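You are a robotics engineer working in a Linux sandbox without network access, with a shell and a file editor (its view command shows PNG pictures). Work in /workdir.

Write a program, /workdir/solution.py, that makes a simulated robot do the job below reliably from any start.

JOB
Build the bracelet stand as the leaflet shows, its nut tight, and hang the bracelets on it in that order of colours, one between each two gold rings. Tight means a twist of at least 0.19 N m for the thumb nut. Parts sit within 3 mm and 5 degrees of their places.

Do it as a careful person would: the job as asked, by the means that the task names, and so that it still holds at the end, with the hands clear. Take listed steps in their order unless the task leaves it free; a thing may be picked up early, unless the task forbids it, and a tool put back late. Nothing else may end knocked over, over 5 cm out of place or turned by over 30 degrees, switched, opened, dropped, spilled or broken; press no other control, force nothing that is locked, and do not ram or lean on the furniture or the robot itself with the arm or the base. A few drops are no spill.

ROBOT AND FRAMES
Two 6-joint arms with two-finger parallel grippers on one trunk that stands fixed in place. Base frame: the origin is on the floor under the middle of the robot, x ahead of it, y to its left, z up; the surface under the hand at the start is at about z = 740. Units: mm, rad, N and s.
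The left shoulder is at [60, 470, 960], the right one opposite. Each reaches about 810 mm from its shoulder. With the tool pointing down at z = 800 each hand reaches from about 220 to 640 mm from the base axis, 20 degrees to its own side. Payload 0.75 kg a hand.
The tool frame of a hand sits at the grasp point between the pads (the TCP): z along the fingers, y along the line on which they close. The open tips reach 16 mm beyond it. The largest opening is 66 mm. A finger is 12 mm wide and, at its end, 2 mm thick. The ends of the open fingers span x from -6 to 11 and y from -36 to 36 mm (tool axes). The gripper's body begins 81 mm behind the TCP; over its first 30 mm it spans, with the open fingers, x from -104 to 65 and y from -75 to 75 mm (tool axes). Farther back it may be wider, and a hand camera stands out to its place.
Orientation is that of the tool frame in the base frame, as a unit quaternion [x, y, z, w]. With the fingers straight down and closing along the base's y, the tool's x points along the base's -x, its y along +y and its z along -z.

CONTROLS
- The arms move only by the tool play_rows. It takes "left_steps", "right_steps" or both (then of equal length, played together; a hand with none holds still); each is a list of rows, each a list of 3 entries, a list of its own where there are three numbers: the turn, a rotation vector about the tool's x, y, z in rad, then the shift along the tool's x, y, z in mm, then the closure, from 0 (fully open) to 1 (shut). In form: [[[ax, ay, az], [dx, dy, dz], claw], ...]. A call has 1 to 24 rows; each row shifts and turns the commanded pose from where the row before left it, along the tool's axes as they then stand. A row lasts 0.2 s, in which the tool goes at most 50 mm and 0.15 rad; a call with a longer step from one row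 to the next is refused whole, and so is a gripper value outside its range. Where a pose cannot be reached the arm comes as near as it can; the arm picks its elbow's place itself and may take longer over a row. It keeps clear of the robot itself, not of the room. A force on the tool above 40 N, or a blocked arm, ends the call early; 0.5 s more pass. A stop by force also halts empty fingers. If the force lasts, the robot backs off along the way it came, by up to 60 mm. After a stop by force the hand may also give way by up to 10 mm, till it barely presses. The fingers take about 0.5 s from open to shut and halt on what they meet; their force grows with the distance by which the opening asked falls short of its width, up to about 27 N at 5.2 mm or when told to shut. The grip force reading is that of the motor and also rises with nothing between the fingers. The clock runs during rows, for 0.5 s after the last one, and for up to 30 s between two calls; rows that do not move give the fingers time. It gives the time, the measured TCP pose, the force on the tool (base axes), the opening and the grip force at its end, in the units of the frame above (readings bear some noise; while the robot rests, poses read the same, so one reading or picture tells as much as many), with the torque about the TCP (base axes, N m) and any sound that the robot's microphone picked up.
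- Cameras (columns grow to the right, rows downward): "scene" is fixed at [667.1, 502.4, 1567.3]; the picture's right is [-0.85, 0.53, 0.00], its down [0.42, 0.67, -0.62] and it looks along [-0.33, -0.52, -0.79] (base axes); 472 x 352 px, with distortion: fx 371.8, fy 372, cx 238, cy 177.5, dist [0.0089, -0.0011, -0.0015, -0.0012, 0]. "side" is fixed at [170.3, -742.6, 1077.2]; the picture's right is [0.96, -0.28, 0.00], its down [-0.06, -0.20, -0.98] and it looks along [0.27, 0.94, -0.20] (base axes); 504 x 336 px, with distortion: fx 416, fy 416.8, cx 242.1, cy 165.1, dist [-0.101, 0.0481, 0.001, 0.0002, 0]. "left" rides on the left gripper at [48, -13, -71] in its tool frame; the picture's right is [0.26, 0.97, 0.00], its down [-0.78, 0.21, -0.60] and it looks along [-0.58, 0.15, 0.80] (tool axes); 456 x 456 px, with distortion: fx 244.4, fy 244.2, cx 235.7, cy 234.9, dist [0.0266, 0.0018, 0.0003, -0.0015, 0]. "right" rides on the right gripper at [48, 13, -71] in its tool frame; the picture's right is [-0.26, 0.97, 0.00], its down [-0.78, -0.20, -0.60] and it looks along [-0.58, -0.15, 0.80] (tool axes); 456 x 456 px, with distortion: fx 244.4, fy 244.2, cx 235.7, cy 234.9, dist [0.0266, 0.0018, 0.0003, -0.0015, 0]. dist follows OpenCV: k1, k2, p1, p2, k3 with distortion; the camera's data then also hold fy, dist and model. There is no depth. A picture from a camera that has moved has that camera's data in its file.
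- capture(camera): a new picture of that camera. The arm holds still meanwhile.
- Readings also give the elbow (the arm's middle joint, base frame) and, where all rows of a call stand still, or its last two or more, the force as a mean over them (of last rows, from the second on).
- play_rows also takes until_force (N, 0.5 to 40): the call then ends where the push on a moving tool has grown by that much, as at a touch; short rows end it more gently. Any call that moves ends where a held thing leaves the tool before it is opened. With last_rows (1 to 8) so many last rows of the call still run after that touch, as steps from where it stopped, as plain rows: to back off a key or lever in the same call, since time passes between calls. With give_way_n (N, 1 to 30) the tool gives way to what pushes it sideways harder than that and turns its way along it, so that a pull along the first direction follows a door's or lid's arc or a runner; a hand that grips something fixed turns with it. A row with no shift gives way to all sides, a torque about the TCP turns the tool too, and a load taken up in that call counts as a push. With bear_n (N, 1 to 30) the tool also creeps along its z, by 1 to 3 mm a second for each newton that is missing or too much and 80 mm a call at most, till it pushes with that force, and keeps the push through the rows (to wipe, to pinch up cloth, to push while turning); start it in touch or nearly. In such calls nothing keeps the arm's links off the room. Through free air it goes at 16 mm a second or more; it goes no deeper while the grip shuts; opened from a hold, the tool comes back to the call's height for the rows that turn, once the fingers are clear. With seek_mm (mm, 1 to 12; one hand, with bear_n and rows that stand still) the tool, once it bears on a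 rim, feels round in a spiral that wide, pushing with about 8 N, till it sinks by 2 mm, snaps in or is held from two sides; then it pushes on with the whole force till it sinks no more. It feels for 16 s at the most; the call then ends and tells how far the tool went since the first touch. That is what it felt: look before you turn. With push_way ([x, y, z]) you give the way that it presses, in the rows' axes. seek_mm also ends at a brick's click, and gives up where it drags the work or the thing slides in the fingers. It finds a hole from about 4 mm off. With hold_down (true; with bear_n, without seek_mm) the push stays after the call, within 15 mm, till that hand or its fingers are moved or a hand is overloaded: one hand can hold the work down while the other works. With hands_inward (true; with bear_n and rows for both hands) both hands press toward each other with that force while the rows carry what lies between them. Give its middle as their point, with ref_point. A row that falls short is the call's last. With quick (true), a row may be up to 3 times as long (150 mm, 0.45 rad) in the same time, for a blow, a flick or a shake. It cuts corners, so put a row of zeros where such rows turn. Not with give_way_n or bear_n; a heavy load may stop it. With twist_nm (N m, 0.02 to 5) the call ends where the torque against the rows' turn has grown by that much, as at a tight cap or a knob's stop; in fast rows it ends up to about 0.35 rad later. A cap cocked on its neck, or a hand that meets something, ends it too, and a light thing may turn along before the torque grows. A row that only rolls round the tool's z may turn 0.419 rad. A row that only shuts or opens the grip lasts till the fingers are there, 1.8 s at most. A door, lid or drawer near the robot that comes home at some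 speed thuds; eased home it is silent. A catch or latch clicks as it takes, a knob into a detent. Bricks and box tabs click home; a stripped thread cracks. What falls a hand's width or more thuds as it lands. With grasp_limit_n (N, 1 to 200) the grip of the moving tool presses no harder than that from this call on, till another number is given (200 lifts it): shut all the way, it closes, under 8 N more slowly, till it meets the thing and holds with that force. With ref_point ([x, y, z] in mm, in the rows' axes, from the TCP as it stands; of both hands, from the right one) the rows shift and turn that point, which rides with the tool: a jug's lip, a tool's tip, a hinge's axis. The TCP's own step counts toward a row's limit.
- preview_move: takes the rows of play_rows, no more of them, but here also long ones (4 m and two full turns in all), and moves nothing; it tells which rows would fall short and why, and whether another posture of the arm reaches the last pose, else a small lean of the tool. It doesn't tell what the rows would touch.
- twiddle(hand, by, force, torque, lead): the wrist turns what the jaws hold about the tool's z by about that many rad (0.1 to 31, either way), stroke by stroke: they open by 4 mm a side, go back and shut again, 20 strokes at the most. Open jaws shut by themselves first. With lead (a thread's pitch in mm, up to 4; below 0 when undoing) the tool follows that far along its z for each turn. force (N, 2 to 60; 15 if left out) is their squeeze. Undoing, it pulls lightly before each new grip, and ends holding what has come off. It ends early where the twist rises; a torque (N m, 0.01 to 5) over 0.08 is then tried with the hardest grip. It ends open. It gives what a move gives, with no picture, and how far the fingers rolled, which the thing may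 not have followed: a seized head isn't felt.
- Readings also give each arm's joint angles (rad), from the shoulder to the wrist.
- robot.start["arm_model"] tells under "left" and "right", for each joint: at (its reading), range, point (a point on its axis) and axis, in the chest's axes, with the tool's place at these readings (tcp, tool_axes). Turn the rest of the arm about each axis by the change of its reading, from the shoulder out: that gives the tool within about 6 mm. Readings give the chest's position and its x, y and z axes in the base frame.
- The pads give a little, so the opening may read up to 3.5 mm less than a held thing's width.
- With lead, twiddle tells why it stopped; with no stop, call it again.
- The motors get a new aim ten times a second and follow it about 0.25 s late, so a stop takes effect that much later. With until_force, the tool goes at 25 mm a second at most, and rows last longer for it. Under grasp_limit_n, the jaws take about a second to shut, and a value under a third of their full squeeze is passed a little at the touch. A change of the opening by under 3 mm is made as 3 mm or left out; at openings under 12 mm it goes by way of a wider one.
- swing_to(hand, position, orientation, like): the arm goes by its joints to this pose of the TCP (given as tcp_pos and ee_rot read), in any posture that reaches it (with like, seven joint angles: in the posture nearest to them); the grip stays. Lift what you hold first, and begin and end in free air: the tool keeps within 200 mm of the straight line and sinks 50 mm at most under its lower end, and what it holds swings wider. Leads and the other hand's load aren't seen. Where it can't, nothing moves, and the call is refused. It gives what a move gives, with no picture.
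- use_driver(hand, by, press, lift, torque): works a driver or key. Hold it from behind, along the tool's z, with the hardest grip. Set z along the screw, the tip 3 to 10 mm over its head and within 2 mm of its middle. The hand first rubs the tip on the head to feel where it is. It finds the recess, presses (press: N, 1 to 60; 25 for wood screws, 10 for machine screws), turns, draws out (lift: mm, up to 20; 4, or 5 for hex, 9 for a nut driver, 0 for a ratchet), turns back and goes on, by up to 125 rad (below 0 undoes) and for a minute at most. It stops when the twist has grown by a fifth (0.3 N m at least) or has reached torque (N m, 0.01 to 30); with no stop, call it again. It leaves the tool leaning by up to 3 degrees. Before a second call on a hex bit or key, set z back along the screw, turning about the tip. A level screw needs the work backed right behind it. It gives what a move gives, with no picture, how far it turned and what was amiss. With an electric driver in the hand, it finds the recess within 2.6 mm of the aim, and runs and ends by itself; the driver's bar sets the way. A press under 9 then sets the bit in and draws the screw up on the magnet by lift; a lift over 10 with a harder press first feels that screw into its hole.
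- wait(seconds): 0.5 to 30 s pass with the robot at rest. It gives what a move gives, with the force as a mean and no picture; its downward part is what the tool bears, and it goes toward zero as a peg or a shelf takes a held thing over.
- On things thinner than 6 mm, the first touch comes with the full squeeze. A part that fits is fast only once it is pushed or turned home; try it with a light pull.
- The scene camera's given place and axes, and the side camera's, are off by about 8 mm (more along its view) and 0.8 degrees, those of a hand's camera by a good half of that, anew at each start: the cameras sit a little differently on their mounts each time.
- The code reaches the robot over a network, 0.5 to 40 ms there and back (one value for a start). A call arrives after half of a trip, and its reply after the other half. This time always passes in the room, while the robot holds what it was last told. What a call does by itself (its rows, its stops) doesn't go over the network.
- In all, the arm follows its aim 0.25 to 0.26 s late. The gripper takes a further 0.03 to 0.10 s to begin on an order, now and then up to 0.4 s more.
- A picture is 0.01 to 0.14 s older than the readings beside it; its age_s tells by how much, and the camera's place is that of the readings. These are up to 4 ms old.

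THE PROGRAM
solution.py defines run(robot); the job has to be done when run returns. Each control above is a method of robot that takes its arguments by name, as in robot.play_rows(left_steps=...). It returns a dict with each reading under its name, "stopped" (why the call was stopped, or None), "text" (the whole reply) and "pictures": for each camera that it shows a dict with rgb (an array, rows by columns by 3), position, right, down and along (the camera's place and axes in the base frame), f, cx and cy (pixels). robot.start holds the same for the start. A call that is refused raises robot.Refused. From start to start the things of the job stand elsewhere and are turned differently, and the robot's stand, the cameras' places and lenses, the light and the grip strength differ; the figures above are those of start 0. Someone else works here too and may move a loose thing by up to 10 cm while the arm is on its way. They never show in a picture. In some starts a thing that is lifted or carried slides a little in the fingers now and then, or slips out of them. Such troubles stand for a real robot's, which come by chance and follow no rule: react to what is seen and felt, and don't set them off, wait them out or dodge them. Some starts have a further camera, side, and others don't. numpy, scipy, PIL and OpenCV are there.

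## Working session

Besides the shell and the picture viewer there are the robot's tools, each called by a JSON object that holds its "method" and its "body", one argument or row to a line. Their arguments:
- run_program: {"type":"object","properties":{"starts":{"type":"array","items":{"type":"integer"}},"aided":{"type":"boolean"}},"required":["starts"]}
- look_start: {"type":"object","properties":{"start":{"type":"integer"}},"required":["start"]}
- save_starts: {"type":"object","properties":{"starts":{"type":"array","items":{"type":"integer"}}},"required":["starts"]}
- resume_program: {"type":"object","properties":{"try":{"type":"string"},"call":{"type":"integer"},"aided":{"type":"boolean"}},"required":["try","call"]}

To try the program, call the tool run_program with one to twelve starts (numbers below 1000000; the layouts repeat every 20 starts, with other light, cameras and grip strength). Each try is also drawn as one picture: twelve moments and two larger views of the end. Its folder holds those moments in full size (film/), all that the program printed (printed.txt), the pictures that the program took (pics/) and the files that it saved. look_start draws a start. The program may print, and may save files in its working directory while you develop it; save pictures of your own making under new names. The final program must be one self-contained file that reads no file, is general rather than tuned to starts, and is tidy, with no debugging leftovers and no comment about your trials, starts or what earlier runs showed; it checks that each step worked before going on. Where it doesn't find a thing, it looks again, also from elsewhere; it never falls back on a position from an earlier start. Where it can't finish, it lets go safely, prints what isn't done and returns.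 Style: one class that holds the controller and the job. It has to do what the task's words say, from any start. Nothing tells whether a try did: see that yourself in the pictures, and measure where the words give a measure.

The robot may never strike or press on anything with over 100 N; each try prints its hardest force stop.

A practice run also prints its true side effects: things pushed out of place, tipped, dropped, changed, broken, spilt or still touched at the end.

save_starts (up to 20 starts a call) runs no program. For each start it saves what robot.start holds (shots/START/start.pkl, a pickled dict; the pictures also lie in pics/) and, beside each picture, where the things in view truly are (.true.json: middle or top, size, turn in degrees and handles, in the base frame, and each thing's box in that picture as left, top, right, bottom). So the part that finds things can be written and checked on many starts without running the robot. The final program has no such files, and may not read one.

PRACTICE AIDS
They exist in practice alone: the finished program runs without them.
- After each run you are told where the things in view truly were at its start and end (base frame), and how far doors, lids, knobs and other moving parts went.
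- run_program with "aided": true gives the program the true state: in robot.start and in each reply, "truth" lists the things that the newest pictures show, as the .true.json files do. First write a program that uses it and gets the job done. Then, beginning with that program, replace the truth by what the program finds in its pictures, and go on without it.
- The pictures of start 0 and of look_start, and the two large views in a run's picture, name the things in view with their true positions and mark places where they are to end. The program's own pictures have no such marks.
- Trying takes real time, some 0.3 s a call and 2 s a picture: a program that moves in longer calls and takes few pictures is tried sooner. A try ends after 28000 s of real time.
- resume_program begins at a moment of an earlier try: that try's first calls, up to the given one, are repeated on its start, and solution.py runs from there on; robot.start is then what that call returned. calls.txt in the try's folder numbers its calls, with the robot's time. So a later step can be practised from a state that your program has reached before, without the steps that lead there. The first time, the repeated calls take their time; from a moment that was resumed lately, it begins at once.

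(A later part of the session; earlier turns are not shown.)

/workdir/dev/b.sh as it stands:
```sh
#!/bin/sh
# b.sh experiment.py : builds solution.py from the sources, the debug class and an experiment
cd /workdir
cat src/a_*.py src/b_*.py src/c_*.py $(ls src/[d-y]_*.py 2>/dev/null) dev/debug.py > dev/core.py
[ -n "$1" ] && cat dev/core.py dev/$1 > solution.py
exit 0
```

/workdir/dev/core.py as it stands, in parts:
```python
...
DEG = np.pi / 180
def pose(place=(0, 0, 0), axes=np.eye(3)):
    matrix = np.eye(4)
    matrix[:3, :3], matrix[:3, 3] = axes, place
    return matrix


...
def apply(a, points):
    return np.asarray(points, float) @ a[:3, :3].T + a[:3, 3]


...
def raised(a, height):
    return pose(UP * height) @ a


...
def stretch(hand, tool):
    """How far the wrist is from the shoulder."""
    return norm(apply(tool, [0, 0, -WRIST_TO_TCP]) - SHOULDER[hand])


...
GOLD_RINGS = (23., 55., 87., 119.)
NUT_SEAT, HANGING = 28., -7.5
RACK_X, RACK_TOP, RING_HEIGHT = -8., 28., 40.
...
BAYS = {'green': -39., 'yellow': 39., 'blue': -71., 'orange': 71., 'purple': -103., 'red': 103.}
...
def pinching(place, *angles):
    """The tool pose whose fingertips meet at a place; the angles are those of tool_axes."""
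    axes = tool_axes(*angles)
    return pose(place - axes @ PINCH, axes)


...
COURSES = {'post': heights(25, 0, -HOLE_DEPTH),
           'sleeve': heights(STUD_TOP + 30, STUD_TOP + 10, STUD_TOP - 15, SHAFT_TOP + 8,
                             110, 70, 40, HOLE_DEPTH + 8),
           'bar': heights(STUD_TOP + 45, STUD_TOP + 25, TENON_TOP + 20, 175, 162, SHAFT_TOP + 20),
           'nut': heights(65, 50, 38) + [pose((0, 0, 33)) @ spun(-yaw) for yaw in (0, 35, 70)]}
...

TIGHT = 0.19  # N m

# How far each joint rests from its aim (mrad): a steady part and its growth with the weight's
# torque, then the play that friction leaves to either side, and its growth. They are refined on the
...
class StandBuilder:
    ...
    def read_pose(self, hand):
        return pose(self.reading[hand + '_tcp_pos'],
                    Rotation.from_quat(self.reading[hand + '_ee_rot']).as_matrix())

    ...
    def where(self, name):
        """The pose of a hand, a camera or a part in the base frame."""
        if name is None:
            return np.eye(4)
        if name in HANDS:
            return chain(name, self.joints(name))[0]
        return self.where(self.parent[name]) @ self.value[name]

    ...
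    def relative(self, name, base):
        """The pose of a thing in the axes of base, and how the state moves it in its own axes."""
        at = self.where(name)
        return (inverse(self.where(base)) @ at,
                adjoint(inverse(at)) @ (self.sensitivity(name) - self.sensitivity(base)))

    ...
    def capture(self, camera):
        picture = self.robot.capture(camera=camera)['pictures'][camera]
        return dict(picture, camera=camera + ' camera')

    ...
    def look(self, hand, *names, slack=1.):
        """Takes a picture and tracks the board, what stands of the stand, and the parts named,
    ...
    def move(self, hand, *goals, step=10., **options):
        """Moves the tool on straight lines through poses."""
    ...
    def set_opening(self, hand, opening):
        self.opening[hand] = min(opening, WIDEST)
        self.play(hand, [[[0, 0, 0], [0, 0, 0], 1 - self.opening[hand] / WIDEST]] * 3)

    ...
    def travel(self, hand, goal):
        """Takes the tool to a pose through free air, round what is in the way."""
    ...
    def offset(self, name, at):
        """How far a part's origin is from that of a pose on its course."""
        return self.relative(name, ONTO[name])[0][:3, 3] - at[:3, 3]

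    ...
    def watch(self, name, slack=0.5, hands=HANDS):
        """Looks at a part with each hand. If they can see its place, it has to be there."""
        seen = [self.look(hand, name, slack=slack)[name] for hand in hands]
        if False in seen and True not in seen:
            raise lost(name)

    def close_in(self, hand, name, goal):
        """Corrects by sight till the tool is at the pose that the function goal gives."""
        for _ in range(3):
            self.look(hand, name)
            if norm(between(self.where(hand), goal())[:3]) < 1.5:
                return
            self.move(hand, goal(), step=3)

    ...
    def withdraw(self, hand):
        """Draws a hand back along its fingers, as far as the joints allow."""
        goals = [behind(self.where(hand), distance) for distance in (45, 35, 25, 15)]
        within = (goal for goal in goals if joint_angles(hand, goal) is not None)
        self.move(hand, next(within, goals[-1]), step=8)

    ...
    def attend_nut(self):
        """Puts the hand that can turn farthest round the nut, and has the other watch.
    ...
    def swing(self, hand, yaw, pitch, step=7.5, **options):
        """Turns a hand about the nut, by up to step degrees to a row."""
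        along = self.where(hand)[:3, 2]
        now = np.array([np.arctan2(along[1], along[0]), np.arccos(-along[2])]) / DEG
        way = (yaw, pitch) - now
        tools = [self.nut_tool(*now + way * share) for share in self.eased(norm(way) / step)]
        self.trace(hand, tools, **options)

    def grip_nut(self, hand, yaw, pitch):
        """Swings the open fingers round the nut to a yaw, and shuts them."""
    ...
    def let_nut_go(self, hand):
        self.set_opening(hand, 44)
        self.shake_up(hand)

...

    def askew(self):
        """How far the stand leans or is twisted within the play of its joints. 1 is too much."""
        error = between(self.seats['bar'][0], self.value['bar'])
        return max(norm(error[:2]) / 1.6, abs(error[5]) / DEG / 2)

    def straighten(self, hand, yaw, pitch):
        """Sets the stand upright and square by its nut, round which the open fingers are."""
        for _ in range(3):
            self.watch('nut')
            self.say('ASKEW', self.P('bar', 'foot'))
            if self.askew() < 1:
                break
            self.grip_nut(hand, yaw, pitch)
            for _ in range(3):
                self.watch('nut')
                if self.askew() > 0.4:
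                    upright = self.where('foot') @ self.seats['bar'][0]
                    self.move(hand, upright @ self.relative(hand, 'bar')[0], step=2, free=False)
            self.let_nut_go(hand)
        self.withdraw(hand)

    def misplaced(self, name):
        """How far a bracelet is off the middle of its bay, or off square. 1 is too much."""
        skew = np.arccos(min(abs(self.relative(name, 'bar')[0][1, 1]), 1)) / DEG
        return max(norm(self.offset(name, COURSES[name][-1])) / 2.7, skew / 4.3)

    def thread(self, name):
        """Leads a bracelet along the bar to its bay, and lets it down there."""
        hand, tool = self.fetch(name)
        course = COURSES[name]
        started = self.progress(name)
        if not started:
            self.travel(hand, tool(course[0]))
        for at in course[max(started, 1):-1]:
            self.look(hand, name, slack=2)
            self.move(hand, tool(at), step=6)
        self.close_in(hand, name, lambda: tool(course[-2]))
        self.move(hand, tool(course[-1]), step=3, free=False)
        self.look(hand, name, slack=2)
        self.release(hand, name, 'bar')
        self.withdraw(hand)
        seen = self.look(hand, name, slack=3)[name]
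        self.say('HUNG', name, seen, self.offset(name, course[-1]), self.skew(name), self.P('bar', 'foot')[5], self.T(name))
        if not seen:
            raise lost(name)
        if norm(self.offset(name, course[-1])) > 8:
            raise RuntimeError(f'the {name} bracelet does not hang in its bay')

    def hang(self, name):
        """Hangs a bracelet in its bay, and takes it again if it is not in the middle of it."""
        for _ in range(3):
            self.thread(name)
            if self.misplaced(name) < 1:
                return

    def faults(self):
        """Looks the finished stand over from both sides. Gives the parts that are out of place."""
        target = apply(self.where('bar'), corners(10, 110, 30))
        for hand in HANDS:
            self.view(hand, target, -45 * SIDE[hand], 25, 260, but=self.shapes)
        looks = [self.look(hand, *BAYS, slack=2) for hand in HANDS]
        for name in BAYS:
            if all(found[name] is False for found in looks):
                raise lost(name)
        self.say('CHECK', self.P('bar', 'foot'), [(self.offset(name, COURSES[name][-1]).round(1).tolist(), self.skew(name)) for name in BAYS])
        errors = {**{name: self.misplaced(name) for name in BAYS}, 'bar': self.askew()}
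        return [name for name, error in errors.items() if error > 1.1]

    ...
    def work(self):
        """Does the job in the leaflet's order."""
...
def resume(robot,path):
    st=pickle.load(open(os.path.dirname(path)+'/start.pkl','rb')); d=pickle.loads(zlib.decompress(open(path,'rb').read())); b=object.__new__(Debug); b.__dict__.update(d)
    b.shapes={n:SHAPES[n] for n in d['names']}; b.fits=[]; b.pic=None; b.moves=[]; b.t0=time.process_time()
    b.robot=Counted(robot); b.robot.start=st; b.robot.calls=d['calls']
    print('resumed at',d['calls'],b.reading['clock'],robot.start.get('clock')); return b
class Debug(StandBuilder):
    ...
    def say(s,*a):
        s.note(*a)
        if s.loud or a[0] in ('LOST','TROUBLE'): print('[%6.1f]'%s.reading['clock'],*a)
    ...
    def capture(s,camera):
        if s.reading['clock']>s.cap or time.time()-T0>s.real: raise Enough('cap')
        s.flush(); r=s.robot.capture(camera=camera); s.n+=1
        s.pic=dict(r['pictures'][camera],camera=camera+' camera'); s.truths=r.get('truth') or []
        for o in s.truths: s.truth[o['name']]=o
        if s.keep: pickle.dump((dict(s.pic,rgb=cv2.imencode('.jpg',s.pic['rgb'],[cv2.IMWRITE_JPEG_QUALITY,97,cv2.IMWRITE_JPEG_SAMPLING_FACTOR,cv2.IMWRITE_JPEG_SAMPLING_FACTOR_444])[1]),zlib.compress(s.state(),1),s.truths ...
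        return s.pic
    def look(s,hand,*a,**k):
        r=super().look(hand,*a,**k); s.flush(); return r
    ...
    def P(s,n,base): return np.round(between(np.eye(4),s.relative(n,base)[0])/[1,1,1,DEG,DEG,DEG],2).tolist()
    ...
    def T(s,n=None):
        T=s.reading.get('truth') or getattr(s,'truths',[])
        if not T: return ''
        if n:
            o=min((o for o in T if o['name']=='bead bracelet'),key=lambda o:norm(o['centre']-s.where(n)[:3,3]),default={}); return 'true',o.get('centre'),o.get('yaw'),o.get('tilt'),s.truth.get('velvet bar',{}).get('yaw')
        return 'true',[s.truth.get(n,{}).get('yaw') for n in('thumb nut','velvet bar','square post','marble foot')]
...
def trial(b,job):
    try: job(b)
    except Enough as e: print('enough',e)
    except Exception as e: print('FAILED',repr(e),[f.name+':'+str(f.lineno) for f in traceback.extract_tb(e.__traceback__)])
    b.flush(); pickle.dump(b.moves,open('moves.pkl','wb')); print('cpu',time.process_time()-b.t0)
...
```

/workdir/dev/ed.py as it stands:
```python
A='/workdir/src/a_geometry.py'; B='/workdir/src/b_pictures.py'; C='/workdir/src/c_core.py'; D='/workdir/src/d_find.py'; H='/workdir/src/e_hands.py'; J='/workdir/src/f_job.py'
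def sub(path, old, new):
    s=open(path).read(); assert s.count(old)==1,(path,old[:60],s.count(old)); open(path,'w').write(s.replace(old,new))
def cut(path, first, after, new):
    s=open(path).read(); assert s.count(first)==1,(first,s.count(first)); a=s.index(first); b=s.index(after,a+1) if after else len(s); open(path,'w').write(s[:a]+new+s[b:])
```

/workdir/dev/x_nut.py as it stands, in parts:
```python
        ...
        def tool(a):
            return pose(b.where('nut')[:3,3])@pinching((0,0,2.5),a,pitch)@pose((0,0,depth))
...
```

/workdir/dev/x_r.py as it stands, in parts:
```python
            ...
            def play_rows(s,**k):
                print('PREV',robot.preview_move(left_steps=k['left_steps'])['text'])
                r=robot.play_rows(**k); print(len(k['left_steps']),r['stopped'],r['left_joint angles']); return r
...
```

View /workdir/runs/049_start57/film.png

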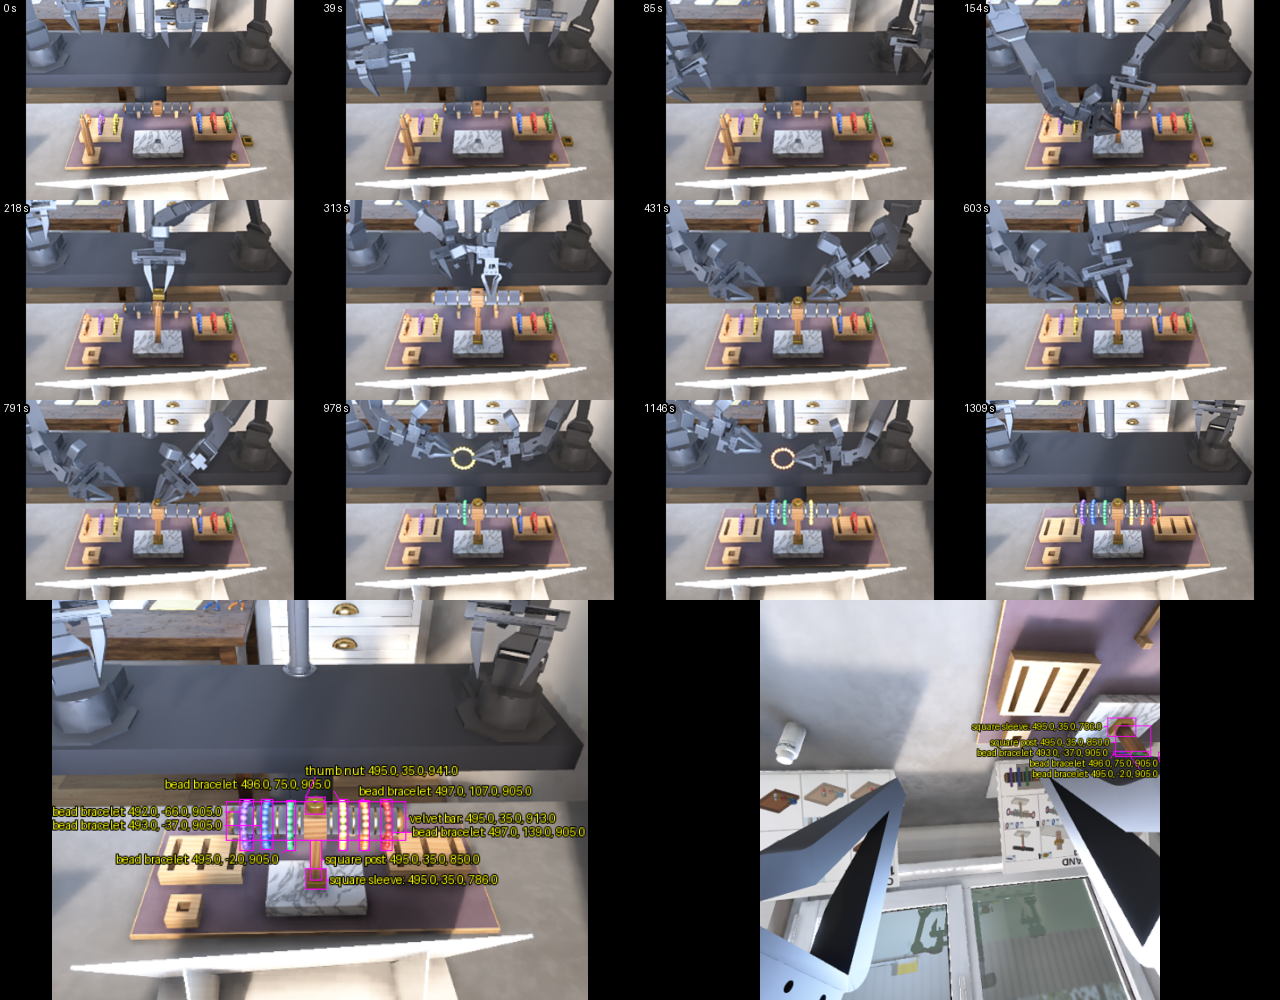

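```bash
cd /workdir; rm -rf runs/049*/pics; grep -h HUNG runs/049_start5[3456]/log.txt | cut -c1-100; grep -B22 'HUNG purple' runs/049_start56/log.txt | cut -c1-170; grep -B3 CHECK runs/049_start57/log.txt | cut -c1-60
```

```text
[ 831.7] HUNG green True [-0.6  0.  -0.8] [-1.0, -0.0] 0.2 
[ 910.2] HUNG yellow True [ 0.1  1.1 -0.7] [0.3, -0.3] 1.62 
[ 987.2] HUNG blue True [-0.6  0.3  0.2] [-0.4, -0.1] 1.18 
[1067.5] HUNG orange True [2.4 1.7 0.5] [1.1, 1.0] 1.88 
[1088.4] HUNG orange True [-0.   0.4 -0.3] [-0.3, -0.4] 1.85 
[1140.9] HUNG purple True [ 0.1  1.1 -0.2] [-0.0, -1.5] -0.86 
[1188.0] HUNG red True [-0.  -0.5 -0.6] [0.9, 0.6] 2.42 
[ 854.6] HUNG green True [ 0.1  1.6 -0. ] [0.3, 0.1] -1.38 
[ 932.9] HUNG yellow True [1.4 0.1 0.5] [0.1, 0.2] 0.25 
[1010.5] HUNG blue True [-0.2 -0.2 -0.2] [-0.5, 0.2] -1.81 
[1092.4] HUNG orange True [ 0.8 -1.2  0.1] [-0.7, 0.3] 0.74 
[1143.3] HUNG purple True [ 0.2  1.4 -0.1] [0.2, -0.7] -1.64 
[1192.5] HUNG red True [-0.2 -0.8 -0. ] [-0.2, 0.3] 0.92 
[ 872.1] HUNG green True [-0.2  1.  -0. ] [-0.1, -0.8] -2.38 
[ 950.0] HUNG yellow True [1.5 0.3 0.2] [0.0, -0.2] -1.08 
[1032.2] HUNG blue True [ 0.3  1.5 -0.5] [1.5, 0.3] -2.54 
[1108.9] HUNG orange True [2.6 1.3 0.2] [0.2, 1.1] -0.57 
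[1132.2] HUNG orange True [ 0.5 -0.3 -0. ] [-0.3, -0.1] -0.74 
[1182.9] HUNG purple True [ 0.2  0.8 -0.3] [0.1, -1.9] -3.16 
[1232.1] HUNG red True [0.4 0.2 0.2] [-0.2, 0.2] -0.34 
[ 889.5] HUNG green True [-0.2  1.8 -0.1] [0.1, -0.0] -1.67 
[ 984.4] HUNG yellow True [ 0.1  1.4 -0.3] [0.2, 0.0] -0.36 
[1072.1] HUNG blue True [-0.3  0.5 -0.4] [0.5, -0.5] -2.18 
[1174.1] HUNG orange True [-1.1 -1.  -0.4] [-0.1, -0.0] 0.38 
[1224.3] HUNG purple True [-1.   2.5 -0.6] [-0.2, -0.2] -2.19 
[1255.0] HUNG purple True [-0.1  1.7  0.9] [1.1, -0.8] -1.59 
[1304.6] HUNG red True [0.4 1.3 0. ] [0.3, 0.0] 0.89 
[1199.1]   move r 10 [ 489. -161.  814.] e [ 5. -1. -0.  1.  4.  4.] [-1.   1.7  1.2] F [-2.2, -2.9, 2.7]
[1199.1]   pic 283 right board:0.85/171/3,3 foot:0.63/26/1,1 purple:0.69/61/1,1
[1200.6]   move r 2 [ 491. -162.  814.] e [ 1.  1. -1. -2.  4. -3.] [0.3 0.5 0.8] F [-1.6, -1.8, 2.6]
[1200.6]   pic 284 right board:0.83/168/2,2 foot:0.66/27/1,1 purple:0.72/61/2,2
[1202.1]   pic 285 right board:0.84/171/0,0 foot:0.66/27/1,1 purple:0.73/37/2,2
[1205.8]   move r 13 [ 491. -163.  858.] e [-3. -1.  3. -3.  1.  8.] [ 0.5 -1.9 -0. ] F [3.5, 4.7, -4.0]
[1205.8]   pic 286 right board:0.86/154/1,1 foot:0.65/29/1,1 purple:0.67/58/1,1
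[1205.8] TURN purple right 11.9 width 8.4
[1208.8]   move r 7 [ 551. -140.  915.] e [ 0.  0. -3.  7. -2. -1.] [ 0.4 -0.2 -0. ] F [-2.3, -2.7, 3.0]
[1208.8]   pic 287 right bar:0.56/49/1,1 purple:0.67/57/2,2
[1211.3]   move r 7 [ 551. -117.  916.] e [-1. -0. -1.  2.  4.  4.] [ 0.6 -1.2  0.8] F [-2.5, -5.0, 3.2]
[1211.3]   pic 288 right bar:0.60/64/1,1 purple:0.65/56/3,3
[1214.0]   move r 8 [550. -86. 916.] e [-1. -1. -1. -3.  1. -1.] [0.4 0.2 1.2] F [-3.9, -3.9, 1.4]
[1214.0]   pic 289 right bar:0.76/87/1,1 purple:0.70/40/3,3
[1216.1]   move r 5 [550. -72. 916.] e [ 2.  1. -1.  4.  0. -3.] [-0.7  0.7 -0.5] F [-3.7, -3.6, 3.6]
[1216.1]   pic 290 right bar:0.67/95/3,3 purple:0.74/43/7,7
[1218.0]   move r 4 [548. -71. 916.] e [  1.  -2.  -1.   6.  -5. -11.] [-0.2  0.6  0.3] F [-2.3, -5.7, 2.6]
[1218.0]   pic 291 right bar:0.66/94/2,2 purple:0.69/41/4,4
[1220.0]   move r 5 [549. -70. 911.] e [-1. -2. -5. -4. -2.  0.] [0.9 1.4 2.8] F [-0.7, -1.4, 2.5]
[1220.0]   pic 292 right bar:0.65/91/1,1 purple:0.68/42/2,2
[1224.3]   move r 9 [504. -69. 911.] e [ -2.  -2.   2. -11.   3.  15.] [0.6 0.1 2.5] F [4.2, 6.4, -4.6]
[1224.3]   pic 293 right bar:0.66/97/1,1 post:0.89/37/0,0 purple:0.64/51/20,20
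[1224.3] HUNG purple True [-1.   2.5 -0.6] [-0.2, -0.2] -2.19 
[1224.3] PICK purple right 11.0 [ 9.7 -0.5 -2.5] [53.58, -102.14, 151.66, 0.03, -21.74, -2.54]
[1233.7]   move r 11 [494. -67. 923.] e [ 0. -2.  1. -0. -3.  3.] [-0.4  0.5  0.5] F [2.5, 1.3, -4.3]
[1233.7]   pic 294 right board:0.68/49/4,4 foot:0.83/55/4,4 bar:0.61/95/10,10 post:0.73/17/4,4 purple:0.67/56/10,10
[1236.4]   move r 8 [525. -72. 915.] e [-2.  3.  5. -7.  5. -3.] [ 0.6 -2.2 -1.8] F [-4.0, -4.4, 1.7]
[1236.4]   pic 295 right board:0.75/46/14,14 foot:0.82/56/2,2 bar:0.61/101/5,5 purple:0.71/61/2,2
[1239.6]   move r 10 [550. -71. 910.] e [ 0. -1.  1. -4.  0. -2.] [-0.   0.1  0.7] F [-3.5, -5.6, 2.2]
[1239.6]   pic 296 right board:0.89/59/3,3 foot:0.89/66/6,6 bar:0.55/92/1,1 purple:0.70/57/2,2
[1241.2]   pic 297 right board:0.87/39/3,3 bar:0.58/93/3,3 purple:0.71/37/0,0
[1242.7]   move r 2 [551. -71. 910.] e [ 0.  0. -0.  2.  0.  0.] [-0.1 -0.2 -0.3] F [-1.2, -1.9, 0.1]
[1242.7]   pic 298 right board:0.87/38/2,2 bar:0.58/91/1,1 purple:0.71/37/0,0
[1242.7] TURN purple right 1 width 8.4
[1242.7]   pic 299 right board:0.86/38/2,2 bar:0.57/92/1,1 purple:0.69/36/0,0
[1245.4]   move r 7 [552. -74. 919.] e [ 1.  1.  3.  6. -1.  0.] [-1.  -0.5 -2.5] F [-0.5, 1.0, -4.2]
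[1245.4]   pic 300 right board:0.75/51/4,4 bar:0.56/86/2,2 purple:0.75/42/0,0
[1247.1]   move r 3 [553. -74. 922.] e [-3. -4.  6.  1. -3.  2.] [ 0.2 -1.7 -0. ] F [-3.1, -4.5, 1.0]
[1247.1]   pic 301 right board:0.74/46/5,5 bar:0.56/83/1,1 purple:0.74/43/0,0
[1248.7]   move r 2 [553. -73. 922.] e [-1. -2.  0.  4.  1. -4.] [ 0.4 -1.2  0.3] F [-3.2, -5.7, 1.3]
[1248.7]   pic 302 right board:0.78/49/4,4 bar:0.55/82/1,1 purple:0.74/42/0,0
[1250.8]   move r 5 [553. -71. 916.] e [ 2.  3. -9.  0.  3. -2.] [0.3 2.2 1.5] F [0.1, 0.7, 1.8]
[1250.8]   pic 303 right board:0.76/53/2,2 bar:0.60/97/2,2 purple:0.73/43/0,0
[1255.0]   move r 9 [511. -69. 931.] e [ 0.  0. -2. -4. -0.  6.] [0.4 0.6 0.9] F [4.1, 6.1, -3.8]
[1255.0]   pic 304 right board:0.73/49/1,1 foot:0.83/56/6,6 bar:0.57/94/7,7 purple:0.72/57/8,8
[1255.0] HUNG purple True [-0.1  1.7  0.9] [1.1, -0.8] -1.59 
[1295.2]   move r 20 [378. -52. 997.] e [  6.  -1.  -2. -13.
[1295.2]   pic 313 left  board:0.69/227/2,2 foot:0.92/58/1,1
[1295.2]   pic 314 right board:0.69/121/3,3 foot:0.88/52/1,1
[1295.2] CHECK [-0.53, 0.09, 135.09, 0.08, -0.28, -1.32] [([
```

```bash
cd /workdir; cp -r src src_049; python - <<'E'
exec(open('dev/ed.py').read())
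sub(H,'''    def close_in(self, hand, name, goal):
''','''    def close_in(self, hand, name, goal, within=1.5):
''')
sub(H,"goal())[:3]) < 1.5:","goal())[:3]) < within:")
sub(J,'''        for at in course[max(started, 1):-1]:
            self.look(hand, name, slack=2)
            self.move(hand, tool(at), step=6)
        self.close_in(hand, name, lambda: tool(course[-2]))
        self.move(hand, tool(course[-1]), step=3, free=False)
        self.look(hand, name, slack=2)
''','''        low = raised(course[-1], 1.5)
        for at in course[max(started, 1):-1] + [low]:
            self.look(hand, name, slack=2)
            self.move(hand, tool(at), step=5)
        self.close_in(hand, name, lambda: tool(low), within=1)
''')
sub(A,"NUT_SEAT, HANGING = 28., -7.5","NUT_SEAT, HANGING = 28., -8.")
cut(J,"    def askew(","    def misplaced(",'''    def askew(self):
        """How far the stand leans or is twisted within the play of its joints, as the share of the
        tolerance that this takes up at the outer bays."""
        bays = [(0, y, 0) for y in BAYS.values()]
        shifts = apply(self.value['bar'], bays) - apply(self.seats['bar'][0], bays)
        return norm(shifts, axis=1).max() / TOLERANCE[0]

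    def straighten(self, hand, yaw, pitch):
        """Sets the stand upright and square by its nut, round which the open fingers are."""
        for _ in range(3):
            self.watch('nut')
            self.say('ASKEW', round(self.askew(), 2), self.P('bar', 'foot'), self.T())
            if self.askew() < 0.6:
                break
            self.grip_nut(hand, yaw, pitch)
            for _ in range(3):
                self.watch('nut')
                if self.askew() > 0.35:
                    upright = self.where('foot') @ self.seats['bar'][0]
                    self.move(hand, upright @ self.relative(hand, 'bar')[0], step=2, free=False)
            self.let_nut_go(hand)
        self.withdraw(hand)

''')
sub(J,'''bay, or off square. 1 is too much."""''','''bay, or off square, in tolerances."""''')
sub(J,"return max(norm(self.offset(name, COURSES[name][-1])) / 2.7, skew / 4.3)","return max(np.divide((norm(self.offset(name, COURSES[name][-1])), skew), TOLERANCE))")
sub(J,"if self.misplaced(name) < 1:","if self.misplaced(name) < 0.75:")
sub(J,"if error > 1.1]","if error > 0.9]")
sub(C,"TIGHT = 0.19  # N m\n","TIGHT = 0.19  # N m\nTOLERANCE = 3, 5  # mm, degrees\n")
E
grep MARK runs/049_start66/log.txt runs/049_start55/log.txt | grep 'nut\|red'
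cat > dev/x_tq.py <<'E'
def run(robot):
    b=resume(robot,'/workdir/runs/049_start66/nut.mark')
    def job(b):
        hand,first,last,pitch=b.attend_nut(); m=(first+last)/2
        for shut in (0,1,0,1):
            b.grip_nut(hand,m+30,pitch)
            if not shut: b.let_nut_go(hand)
            out=[]
            for yaw in (15,0,-15,-30):
                try: b.swing(hand,m+yaw,pitch,4,free=False)
                except RuntimeError as e: print(e)
                r=b.robot.wait(seconds=1.5); F=np.array(r[hand+'_force']); M=np.array(r[hand+'_moment'])
                lever=(b.where(hand)-b.where('nut'))[:3,3]/1000
                out.append('%.3f/%.3f %s'%(M[2],(M+np.cross(lever,F))[2],F.round()))
            b.let_nut_go(hand); b.look(hand); print(shut,out,r[hand+'_finger_force'],b.T())
        b.straighten(hand,m,pitch); b.look(hand); print(b.T())
    trial(b,job)
E
sh dev/b.sh x_tq.py
```

```text
runs/049_start66/log.txt:[ 972.1] MARK nut call 579
runs/049_start66/log.txt:[1330.6] MARK red call 778
runs/049_start55/log.txt:[ 758.2] MARK nut call 465
runs/049_start55/log.txt:[1232.1] MARK red call 745
```

{"method": "resume_program", "body": {
  "try": "049_start66",
  "call": 579,
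  "aided": true
}}

```text
start 66: the program ran to its end; ended at 1111 s after 98 calls; force stops 0; side effects: none; picture: runs/050_start66/film.png
truly, at the start (base frame, mm): square post middle [538.0, -125.0, 846.0], turned -90.0 degrees; square sleeve middle [586.0, -31.0, 755.0], turned -93.0 degrees; velvet bar middle [330.0, 85.0, 780.0], turned -90.0 degrees; bead bracelet middle [427.0, 280.0, 792.0], turned 179.0 degrees; bead bracelet middle [427.0, -160.0, 792.0], turned 179.0 degrees; bead bracelet middle [427.0, -60.0, 792.0], turned 179.0 degrees; bead bracelet middle [427.0, 330.0, 792.0], turned 179.0 degrees; bead bracelet middle [427.0, 230.0, 792.0], turned 179.0 degrees; bead bracelet middle [427.0, -110.0, 792.0], turned 179.0 degrees; thumb nut middle [535.0, 310.0, 760.0], turned 90.0 degrees; bracelet board middle [435.0, 85.0, 761.0], turned -90.0 degrees; marble foot middle [495.0, 85.0, 765.0], turned -90.0 degrees; bracelet stand leaflet middle [719.0, 97.0, 873.0], turned -90.0 degrees
truly, at the end (base frame, mm): square post middle [494.0, 86.0, 850.0], turned 0.0 degrees; square sleeve middle [494.0, 86.0, 786.0], turned -2.0 degrees; velvet bar middle [494.0, 86.0, 913.0], turned -90.0 degrees; bead bracelet middle [427.0, 281.0, 792.0], turned -90.0 degrees; bead bracelet middle [427.0, -159.0, 792.0], turned -90.0 degrees; bead bracelet middle [427.0, -59.0, 792.0], turned -90.0 degrees; bead bracelet middle [427.0, 331.0, 792.0], turned -90.0 degrees; bead bracelet middle [427.0, 231.0, 792.0], turned -90.0 degrees; bead bracelet middle [427.0, -109.0, 792.0], turned -90.0 degrees; thumb nut middle [494.0, 86.0, 941.0], turned 131.0 degrees; marble foot middle [494.0, 85.0, 765.0], turned -91.0 degrees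; bracelet board middle [435.0, 85.0, 761.0], turned -90.0 degrees; bracelet stand leaflet middle [719.0, 97.0, 873.0], turned -90.0 degrees
resumed at 579 972.1 972.1
0 ['0.180/0.210 [ 5. -6. -1.]', '0.060/0.085 [ 4. -6. -1.]', '0.060/0.074 [ 4. -5. -3.]', '0.010/0.013 [-4.  2.  1.]'] 0.0 ('true', [132.0, -90.0, 0.0, -91.0])
1 ['0.220/0.254 [ 4. -8. -2.]', '0.260/0.271 [ 5. -6. -3.]', '0.220/0.226 [ 4. -6. -2.]', '0.070/0.073 [-4.  3.  1.]'] 21.7 ('true', [131.0, -91.0, -1.0, -91.0])
0 ['0.130/0.158 [ 4. -6. -1.]', '0.090/0.106 [ 4. -6. -1.]', '0.040/0.050 [ 4. -5. -2.]', '0.040/0.046 [-3.  1.  1.]'] 0.1 ('true', [131.0, -91.0, -1.0, -91.0])
1 ['0.230/0.255 [ 4. -6. -1.]', '0.310/0.326 [ 4. -6. -1.]', '0.190/0.199 [ 4. -6. -2.]', '0.010/0.033 [-5.  2.  1.]'] 24.9 ('true', [129.0, -92.0, -1.0, -91.0])
('true', [131.0, -90.0, 0.0, -91.0])
cpu 12.295128601
```

```bash
cd /workdir; cat > dev/x_tq.py <<'E'
def run(robot):
    b=resume(robot,'/workdir/runs/049_start66/nut.mark')
    def job(b):
        hand='left'; b.set_opening(hand,44)
        def tool(): return pose(b.where('nut')[:3,3])@pinching((0,0,4),-41,6)@pose((0,0,7))
        print(stretch(hand,tool()))
        b.travel(hand,pose(b.where('nut')[:3,3])@pinching((0,0,30),-41,14))
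        b.look(hand,'nut'); b.move(hand,tool(),step=4); b.close_in(hand,'nut',tool)
        def roll(n,d,c):
            out=[]
            for k in range(n):
                r=b.reading=b.robot.play_rows(left_steps=[[[0,0,d*DEG],[0,0,0],c]]*2); M=np.array(r['left_moment'])@b.read_pose(hand)[:3,2]; out.append('%.2f'%M)
            b.capture(hand); print(d,c,' '.join(out),r['left_finger_force'],r['left_gripper_width'],b.T())
        roll(4,-2,.33); roll(4,2,.33)
        b.set_opening(hand,0)
        for k in range(5): roll(6,.5,1)
        roll(4,5,1)
        for k in range(6): roll(6,-.5,1)
        for k in range(4): roll(4,-2,1)
        for k in range(8): roll(4,2,1)
    trial(b,job)
E
sh dev/b.sh x_tq.py
```

```text
(no output)
```

{"method": "resume_program", "body": {
  "try": "049_start66",
  "call": 579,
  "aided": true
}}

```text
start 66: the program ran to its end; ended at 1104 s after 160 calls; force stops 0; side effects: tbar nut is still touched; picture: runs/051_start66/film.png
truly, at the start (base frame, mm): square post middle [538.0, -125.0, 846.0], turned -90.0 degrees; square sleeve middle [586.0, -31.0, 755.0], turned -93.0 degrees; velvet bar middle [330.0, 85.0, 780.0], turned -90.0 degrees; bead bracelet middle [427.0, 280.0, 792.0], turned 179.0 degrees; bead bracelet middle [427.0, -160.0, 792.0], turned 179.0 degrees; bead bracelet middle [427.0, -60.0, 792.0], turned 179.0 degrees; bead bracelet middle [427.0, 330.0, 792.0], turned 179.0 degrees; bead bracelet middle [427.0, 230.0, 792.0], turned 179.0 degrees; bead bracelet middle [427.0, -110.0, 792.0], turned 179.0 degrees; thumb nut middle [535.0, 310.0, 760.0], turned 90.0 degrees; bracelet board middle [435.0, 85.0, 761.0], turned -90.0 degrees; marble foot middle [495.0, 85.0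, 765.0], turned -90.0 degrees; bracelet stand leaflet middle [719.0, 97.0, 873.0], turned -90.0 degrees
truly, at the end (base frame, mm): square post middle [497.0, 89.0, 851.0], turned -5.0 degrees; square sleeve middle [494.0, 86.0, 786.0], turned -5.0 degrees; velvet bar middle [500.0, 91.0, 913.0], turned -95.0 degrees; bead bracelet middle [427.0, 282.0, 792.0], turned -90.0 degrees; bead bracelet middle [427.0, -158.0, 792.0], turned -90.0 degrees; bead bracelet middle [427.0, -58.0, 792.0], turned -90.0 degrees; bead bracelet middle [427.0, 332.0, 792.0], turned -90.0 degrees; bead bracelet middle [427.0, 232.0, 792.0], turned -90.0 degrees; bead bracelet middle [427.0, -108.0, 792.0], turned -90.0 degrees; thumb nut middle [502.0, 92.0, 941.0], turned 124.0 degrees; marble foot middle [493.0, 86.0, 765.0], turned -95.0 degrees; bracelet board middle [435.0, 85.0, 761.0], turned -90.0 degrees; bracelet stand leaflet middle [719.0, 97.0, 873.0], turned -90.0 degrees
resumed at 579 972.1 972.1
592.8627076909422
-2 0.33 -0.00 0.00 0.04 0.01 0.1 44.0 ('true', [133.0, -90.0, 0.0, -91.0])
2 0.33 0.01 0.02 0.04 -0.00 0.0 44.0 ('true', [133.0, -90.0, 0.0, -91.0])
0.5 1 0.01 0.06 0.01 -0.03 -0.03 -0.04 25.0 25.1 ('true', [130.0, -93.0, -2.0, -91.0])
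0.5 1 -0.09 -0.10 -0.17 -0.19 -0.25 -0.17 25.5 25.1 ('true', [128.0, -94.0, -4.0, -92.0])
0.5 1 -0.22 -0.28 -0.24 -0.32 -0.37 -0.41 24.6 25.1 ('true', [126.0, -95.0, -5.0, -92.0])
0.5 1 -0.44 -0.29 -0.34 -0.44 -0.39 -0.29 25.0 25.7 ('true', [123.0, -98.0, -7.0, -94.0])
0.5 1 -0.21 -0.26 -0.24 -0.24 -0.26 -0.16 24.7 26.2 ('true', [122.0, -98.0, -8.0, -95.0])
5 1 -0.12 -0.05 -0.30 -0.18 25.0 25.9 ('true', [122.0, -98.0, -8.0, -95.0])
-0.5 1 0.02 0.01 0.01 0.02 0.02 0.01 19.6 0.0 ('true', [124.0, -96.0, -5.0, -95.0])
-0.5 1 0.04 0.02 0.04 -0.00 0.05 0.01 19.3 0.0 ('true', [124.0, -96.0, -5.0, -95.0])
-0.5 1 0.00 -0.02 0.04 -0.02 0.03 0.01 19.6 0.0 ('true', [124.0, -96.0, -5.0, -95.0])
-0.5 1 0.03 0.05 0.03 0.01 0.02 0.01 19.2 0.0 ('true', [124.0, -96.0, -5.0, -95.0])
-0.5 1 0.01 0.03 0.00 -0.01 0.02 0.02 19.6 0.0 ('true', [124.0, -96.0, -5.0, -95.0])
-0.5 1 0.00 0.03 -0.02 0.01 -0.01 -0.00 19.3 0.0 ('true', [124.0, -96.0, -5.0, -95.0])
-2 1 0.05 0.01 0.02 0.00 19.1 0.0 ('true', [124.0, -96.0, -5.0, -95.0])
-2 1 -0.03 0.02 0.01 -0.00 19.9 0.0 ('true', [124.0, -96.0, -5.0, -95.0])
-2 1 0.04 0.06 0.02 0.01 19.4 0.0 ('true', [124.0, -96.0, -5.0, -95.0])
-2 1 0.01 0.01 0.02 0.01 19.6 0.0 ('true', [124.0, -96.0, -5.0, -95.0])
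2 1 -0.01 0.01 -0.02 -0.02 19.2 0.0 ('true', [124.0, -96.0, -5.0, -95.0])
2 1 -0.02 -0.04 0.03 -0.03 19.4 0.0 ('true', [124.0, -96.0, -5.0, -95.0])
2 1 0.03 0.00 -0.01 -0.03 19.5 0.0 ('true', [124.0, -96.0, -5.0, -95.0])
2 1 -0.04 -0.03 -0.03 -0.03 19.5 0.0 ('true', [124.0, -96.0, -5.0, -95.0])
2 1 -0.04 -0.03 -0.01 -0.03 19.2 0.0 ('true', [124.0, -95.0, -5.0, -95.0])
2 1 -0.01 -0.03 0.02 -0.02 19.6 0.0 ('true', [124.0, -96.0, -5.0, -95.0])
2 1 0.04 -0.03 0.01 -0.02 19.7 0.0 ('true', [124.0, -96.0, -5.0, -95.0])
2 1 -0.00 -0.00 -0.01 0.00 19.8 0.0 ('true', [124.0, -95.0, -5.0, -95.0])
cpu 1.8452064039999998
```

```bash
cd /workdir; python - <<'E'
s=open('dev/x_tq.py').read()
a=s.index("        for k in range(5): roll(6,.5,1)"); b=s.index("    trial(b,job)")
open('dev/x_tq.py','w').write(s[:a]+"        for k in range(8): roll(5,-.4,1)\n        for k in range(10): roll(5,.4,1)\n"+s[b:])
E
sh dev/b.sh x_tq.py
```

```text
(no output)
```

{"method": "resume_program", "body": {
  "try": "049_start66",
  "call": 579,
  "aided": true
}}

```text
start 66: the program ran to its end; ended at 1078 s after 126 calls; force stops 0; side effects: tbar nut is still touched; picture: runs/052_start66/film.png
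truly, at the start (base frame, mm): square post middle [538.0, -125.0, 846.0], turned -90.0 degrees; square sleeve middle [586.0, -31.0, 755.0], turned -93.0 degrees; velvet bar middle [330.0, 85.0, 780.0], turned -90.0 degrees; bead bracelet middle [427.0, 280.0, 792.0], turned 179.0 degrees; bead bracelet middle [427.0, -160.0, 792.0], turned 179.0 degrees; bead bracelet middle [427.0, -60.0, 792.0], turned 179.0 degrees; bead bracelet middle [427.0, 330.0, 792.0], turned 179.0 degrees; bead bracelet middle [427.0, 230.0, 792.0], turned 179.0 degrees; bead bracelet middle [427.0, -110.0, 792.0], turned 179.0 degrees; thumb nut middle [535.0, 310.0, 760.0], turned 90.0 degrees; bracelet board middle [435.0, 85.0, 761.0], turned -90.0 degrees; marble foot middle [495.0, 85.0, 765.0], turned -90.0 degrees; bracelet stand leaflet middle [719.0, 97.0, 873.0], turned -90.0 degrees
truly, at the end (base frame, mm): square post middle [494.0, 85.0, 851.0], turned -3.0 degrees; square sleeve middle [494.0, 85.0, 786.0], turned -2.0 degrees; velvet bar middle [493.0, 85.0, 913.0], turned -93.0 degrees; bead bracelet middle [427.0, 281.0, 792.0], turned -90.0 degrees; bead bracelet middle [427.0, -159.0, 792.0], turned -90.0 degrees; bead bracelet middle [427.0, -59.0, 792.0], turned -90.0 degrees; bead bracelet middle [427.0, 331.0, 792.0], turned -90.0 degrees; bead bracelet middle [427.0, 231.0, 792.0], turned -90.0 degrees; bead bracelet middle [427.0, -109.0, 792.0], turned -90.0 degrees; thumb nut middle [493.0, 85.0, 941.0], turned 130.0 degrees; marble foot middle [494.0, 85.0, 765.0], turned -91.0 degrees; bracelet board middle [435.0, 85.0, 761.0], turned -90.0 degrees; bracelet stand leaflet middle [719.0, 97.0, 873.0], turned -90.0 degrees
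resumed at 579 972.1 972.1
592.8627076909422
-2 0.33 -0.01 0.06 -0.01 0.01 0.1 44.0 ('true', [133.0, -90.0, 0.0, -91.0])
2 0.33 -0.03 -0.00 -0.00 -0.03 0.1 44.0 ('true', [132.0, -90.0, 0.0, -91.0])
-0.4 1 -0.01 0.13 0.19 0.29 0.28 24.7 25.4 ('true', [135.0, -88.0, 2.0, -91.0])
-0.4 1 0.29 0.36 0.32 0.30 0.27 24.9 25.7 ('true', [136.0, -88.0, 2.0, -91.0])
-0.4 1 0.29 0.25 0.25 0.27 0.23 25.5 25.9 ('true', [137.0, -88.0, 2.0, -91.0])
-0.4 1 0.27 0.22 0.25 0.21 0.22 25.0 26.2 ('true', [138.0, -88.0, 2.0, -91.0])
-0.4 1 0.24 0.17 0.22 0.20 0.16 24.9 26.2 ('true', [138.0, -88.0, 2.0, -91.0])
-0.4 1 0.10 0.13 0.14 0.15 0.13 25.0 26.2 ('true', [138.0, -89.0, 2.0, -91.0])
-0.4 1 0.11 0.10 0.10 0.08 0.08 25.3 25.9 ('true', [138.0, -89.0, 1.0, -91.0])
-0.4 1 0.03 0.02 0.02 0.06 0.03 24.9 25.4 ('true', [138.0, -90.0, 1.0, -91.0])
0.4 1 -0.02 -0.01 -0.03 -0.03 -0.05 25.1 25.4 ('true', [134.0, -93.0, -3.0, -91.0])
0.4 1 -0.20 -0.20 -0.29 -0.36 -0.36 25.5 25.4 ('true', [132.0, -94.0, -4.0, -91.0])
0.4 1 -0.37 -0.36 -0.30 -0.30 -0.26 25.3 25.7 ('true', [132.0, -94.0, -3.0, -91.0])
0.4 1 -0.25 -0.27 -0.26 -0.21 -0.24 25.0 25.9 ('true', [131.0, -94.0, -3.0, -91.0])
0.4 1 -0.22 -0.25 -0.21 -0.24 -0.21 25.4 25.9 ('true', [131.0, -94.0, -3.0, -91.0])
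0.4 1 -0.19 -0.19 -0.18 -0.14 -0.20 25.1 25.9 ('true', [130.0, -93.0, -3.0, -91.0])
0.4 1 -0.17 -0.18 -0.12 -0.10 -0.12 25.6 25.9 ('true', [130.0, -93.0, -3.0, -91.0])
0.4 1 -0.13 -0.11 -0.06 -0.04 -0.05 24.8 25.7 ('true', [130.0, -93.0, -3.0, -91.0])
0.4 1 -0.04 -0.01 0.06 -0.00 -0.00 24.9 25.1 ('true', [133.0, -91.0, 0.0, -91.0])
0.4 1 -0.05 -0.03 -0.06 -0.07 -0.13 24.7 25.1 ('true', [130.0, -93.0, -3.0, -91.0])
cpu 1.9317983659999998
```

```bash
cd /workdir; cat > dev/x_go.py <<'E'
def run(robot):
    b=resume(robot,'/workdir/runs/049_start55/red.mark'); trial(b,lambda b:b.work())
E
sh dev/b.sh x_go.py
```

```text
(no output)
```

{"method": "resume_program", "body": {
  "try": "049_start55",
  "call": 745,
  "aided": true
}}

```text
start 55: the program ran to its end; ended at 1319 s after 50 calls; force stops 0; side effects: none; picture: runs/053_start55/film.png
truly, at the start (base frame, mm): square post middle [538.0, -175.0, 846.0], turned -90.0 degrees; square sleeve middle [573.0, 333.0, 755.0], turned -19.0 degrees; velvet bar middle [330.0, 35.0, 780.0], turned -90.0 degrees; bead bracelet middle [427.0, 230.0, 792.0], turned -173.0 degrees; bead bracelet middle [427.0, -210.0, 792.0], turned -173.0 degrees; bead bracelet middle [427.0, -110.0, 792.0], turned -173.0 degrees; bead bracelet middle [427.0, 280.0, 792.0], turned -173.0 degrees; bead bracelet middle [427.0, 180.0, 792.0], turned -173.0 degrees; bead bracelet middle [427.0, -160.0, 792.0], turned -173.0 degrees; thumb nut middle [535.0, 260.0, 760.0], turned 90.0 degrees; bracelet board middle [435.0, 35.0, 761.0], turned -90.0 degrees; marble foot middle [495.0, 35.0, 765.0], turned -90.0 degrees; bracelet stand leaflet middle [732.0, 100.0, 873.0], turned -88.0 degrees
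truly, at the end (base frame, mm): square post middle [495.0, 35.0, 850.0], turned -89.0 degrees; square sleeve middle [495.0, 35.0, 786.0], turned -90.0 degrees; velvet bar middle [495.0, 35.0, 913.0], turned -90.0 degrees; bead bracelet middle [494.0, 139.0, 905.0], turned 1.0 degrees; bead bracelet middle [494.0, 106.0, 905.0], turned 1.0 degrees; bead bracelet middle [495.0, 74.0, 905.0], turned -179.0 degrees; bead bracelet middle [495.0, -3.0, 905.0], turned 180.0 degrees; bead bracelet middle [497.0, -34.0, 905.0], turned 2.0 degrees; bead bracelet middle [495.0, -68.0, 905.0], turned 0.0 degrees; thumb nut middle [495.0, 35.0, 941.0], turned 132.0 degrees; oil vial middle [445.0, -645.0, 774.0], turned -90.0 degrees
resumed at 745 1232.1 1232.1
cpu 17.245544379
```

```bash
cd /workdir; cut -c1-260 runs/053_start55/log.txt | grep -v ' move '
```

```text
[1249.7]   pic 317 left  board:0.75/249/4,4 foot:0.89/56/0,0 bar:0.54/75/6,6 post:0.63/37/0,0 green:0.66/69/1,1 yellow:0.72/81/3,3 blue:0.70/74/1,1 orange:0.74/85/1,1 purple:0.78/80/12,12 red:0.72/76/6,6
[1249.7]   pic 318 right board:0.67/218/2,2 foot:0.88/56/0,0 bar:0.49/63/6,6 post:0.65/38/0,0 green:0.50/58/4,4 yellow:0.46/47/3,3 blue:0.58/64/1,1 orange:0.55/57/2,2 purple:0.58/63/10,10 red:0.56/57/2,2
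[1249.7] CHECK [-0.26, -0.15, 135.08, 0.08, -0.11, -1.68] [([-0.3, 0.8, 0.2], [-0.5, -0.5]), ([0.0, 0.2, 0.2], [0.5, -0.3]), ([1.2, 1.7, -0.0], [1.8, 0.1]), ([0.1, -0.2, 0.2], [0.3, -0.3]), ([-0.3, -0.2, 0.1], [-1.1, -0.8]), ([-0.5, 1.1, 0.2], [0.6, -0.2])]
[1249.7] STROKE left 25 -90 50
[1265.4] OBSERVER [530.9 -91.5 984.5] [-2.   9.1 -3.6]
[1270.3]   pic 319 left  board:0.78/66/1,1 bar:0.61/115/2,2 post:0.84/26/0,0 nut:0.57/29/5,5
[1270.3]   pic 320 right board:0.67/31/3,3 bar:0.51/29/2,2 nut:0.43/14/4,4
[1272.8]   pic 321 left  board:0.86/31/1,1 bar:0.62/116/1,1 post:0.87/19/0,0 nut:0.58/31/1,1
[1272.8]   pic 322 right board:0.61/31/3,3 bar:0.49/29/12,12 nut:0.47/15/6,6
[1275.5]   pic 323 left  board:0.89/23/5,5 bar:0.59/123/2,2 post:0.94/16/0,0 nut:0.75/44/1,1
[1275.5]   pic 324 right board:0.61/30/1,1 bar:0.50/29/0,0 nut:0.55/15/6,6
[1275.5] ASKEW 1.53 [-0.77, 0.15, 135.05, -0.04, -0.21, -2.13] ('true', [129.0, -92.0, -91.0, -90.0])
[1277.2]   pic 325 right board:0.63/30/2,2 bar:0.53/30/1,1 nut:0.55/15/5,5
[1277.2]   pic 326 left  bar:0.55/119/2,2 nut:0.76/43/2,2
[1278.9]   pic 327 left  board:0.88/29/1,1 bar:0.57/120/3,3 post:0.88/16/0,0 nut:0.71/42/2,2
[1280.5]   pic 328 left  board:0.88/27/3,3 bar:0.60/127/1,1 post:0.87/17/0,0 nut:0.69/69/2,2
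[1280.5]   pic 329 right board:0.60/30/1,1 bar:0.54/31/1,1 nut:0.46/9/3,3
[1283.1]   pic 330 left  board:0.87/25/1,1 bar:0.58/124/4,4 post:0.90/17/0,0 nut:0.68/65/1,1
[1283.1]   pic 331 right board:0.67/31/3,3 bar:0.49/26/2,2 nut:0.35/6/0,0
[1285.1]   pic 332 left  board:0.88/24/0,0 bar:0.58/123/2,2 post:0.89/17/0,0 nut:0.70/60/3,3
[1285.1]   pic 333 right board:0.75/31/1,1 bar:0.52/29/4,4 nut:0.37/7/0,0
[1288.5]   pic 334 left  board:0.85/18/1,1 bar:0.55/116/0,0 post:0.84/14/0,0 nut:0.66/40/2,2
[1288.5]   pic 335 right board:0.67/31/1,1 bar:0.57/33/4,4 nut:0.60/13/0,0
[1288.5] ASKEW 0.4 [-1.0, -0.01, 135.18, -0.03, -0.22, 0.1] ('true', [132.0, -90.0, -89.0, -90.0])
[1303.3]   pic 336 left  board:0.76/244/3,3 foot:0.90/55/1,1 bar:0.57/79/7,7 post:0.68/41/0,0 green:0.68/68/1,1 yellow:0.73/80/3,3 blue:0.65/68/1,1 orange:0.74/86/1,1 purple:0.73/71/2,2 red:0.71/77/2,2
[1303.3]   pic 337 right board:0.67/224/1,1 foot:0.87/55/1,1 bar:0.53/70/7,7 post:0.71/43/0,0 green:0.56/62/2,2 yellow:0.45/48/2,2 blue:0.62/69/2,2 orange:0.51/53/5,5 purple:0.61/66/4,4 red:0.56/58/2,2
[1303.3] CHECK [-0.43, 0.02, 135.06, 0.06, -0.04, 0.39] [([-0.2, 0.8, 0.2], [-0.7, -0.4]), ([-0.1, 0.1, 0.1], [0.6, -0.2]), ([1.2, 1.8, -0.0], [1.7, 0.1]), ([-0.1, -0.2, 0.1], [0.4, -0.2]), ([-0.3, -0.1, 0.1], [-1.0, -0.6]), ([-0.7, 1.1, 0.1], [0.7, -0.2])]
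[1303.3] MARK foot call 790
```

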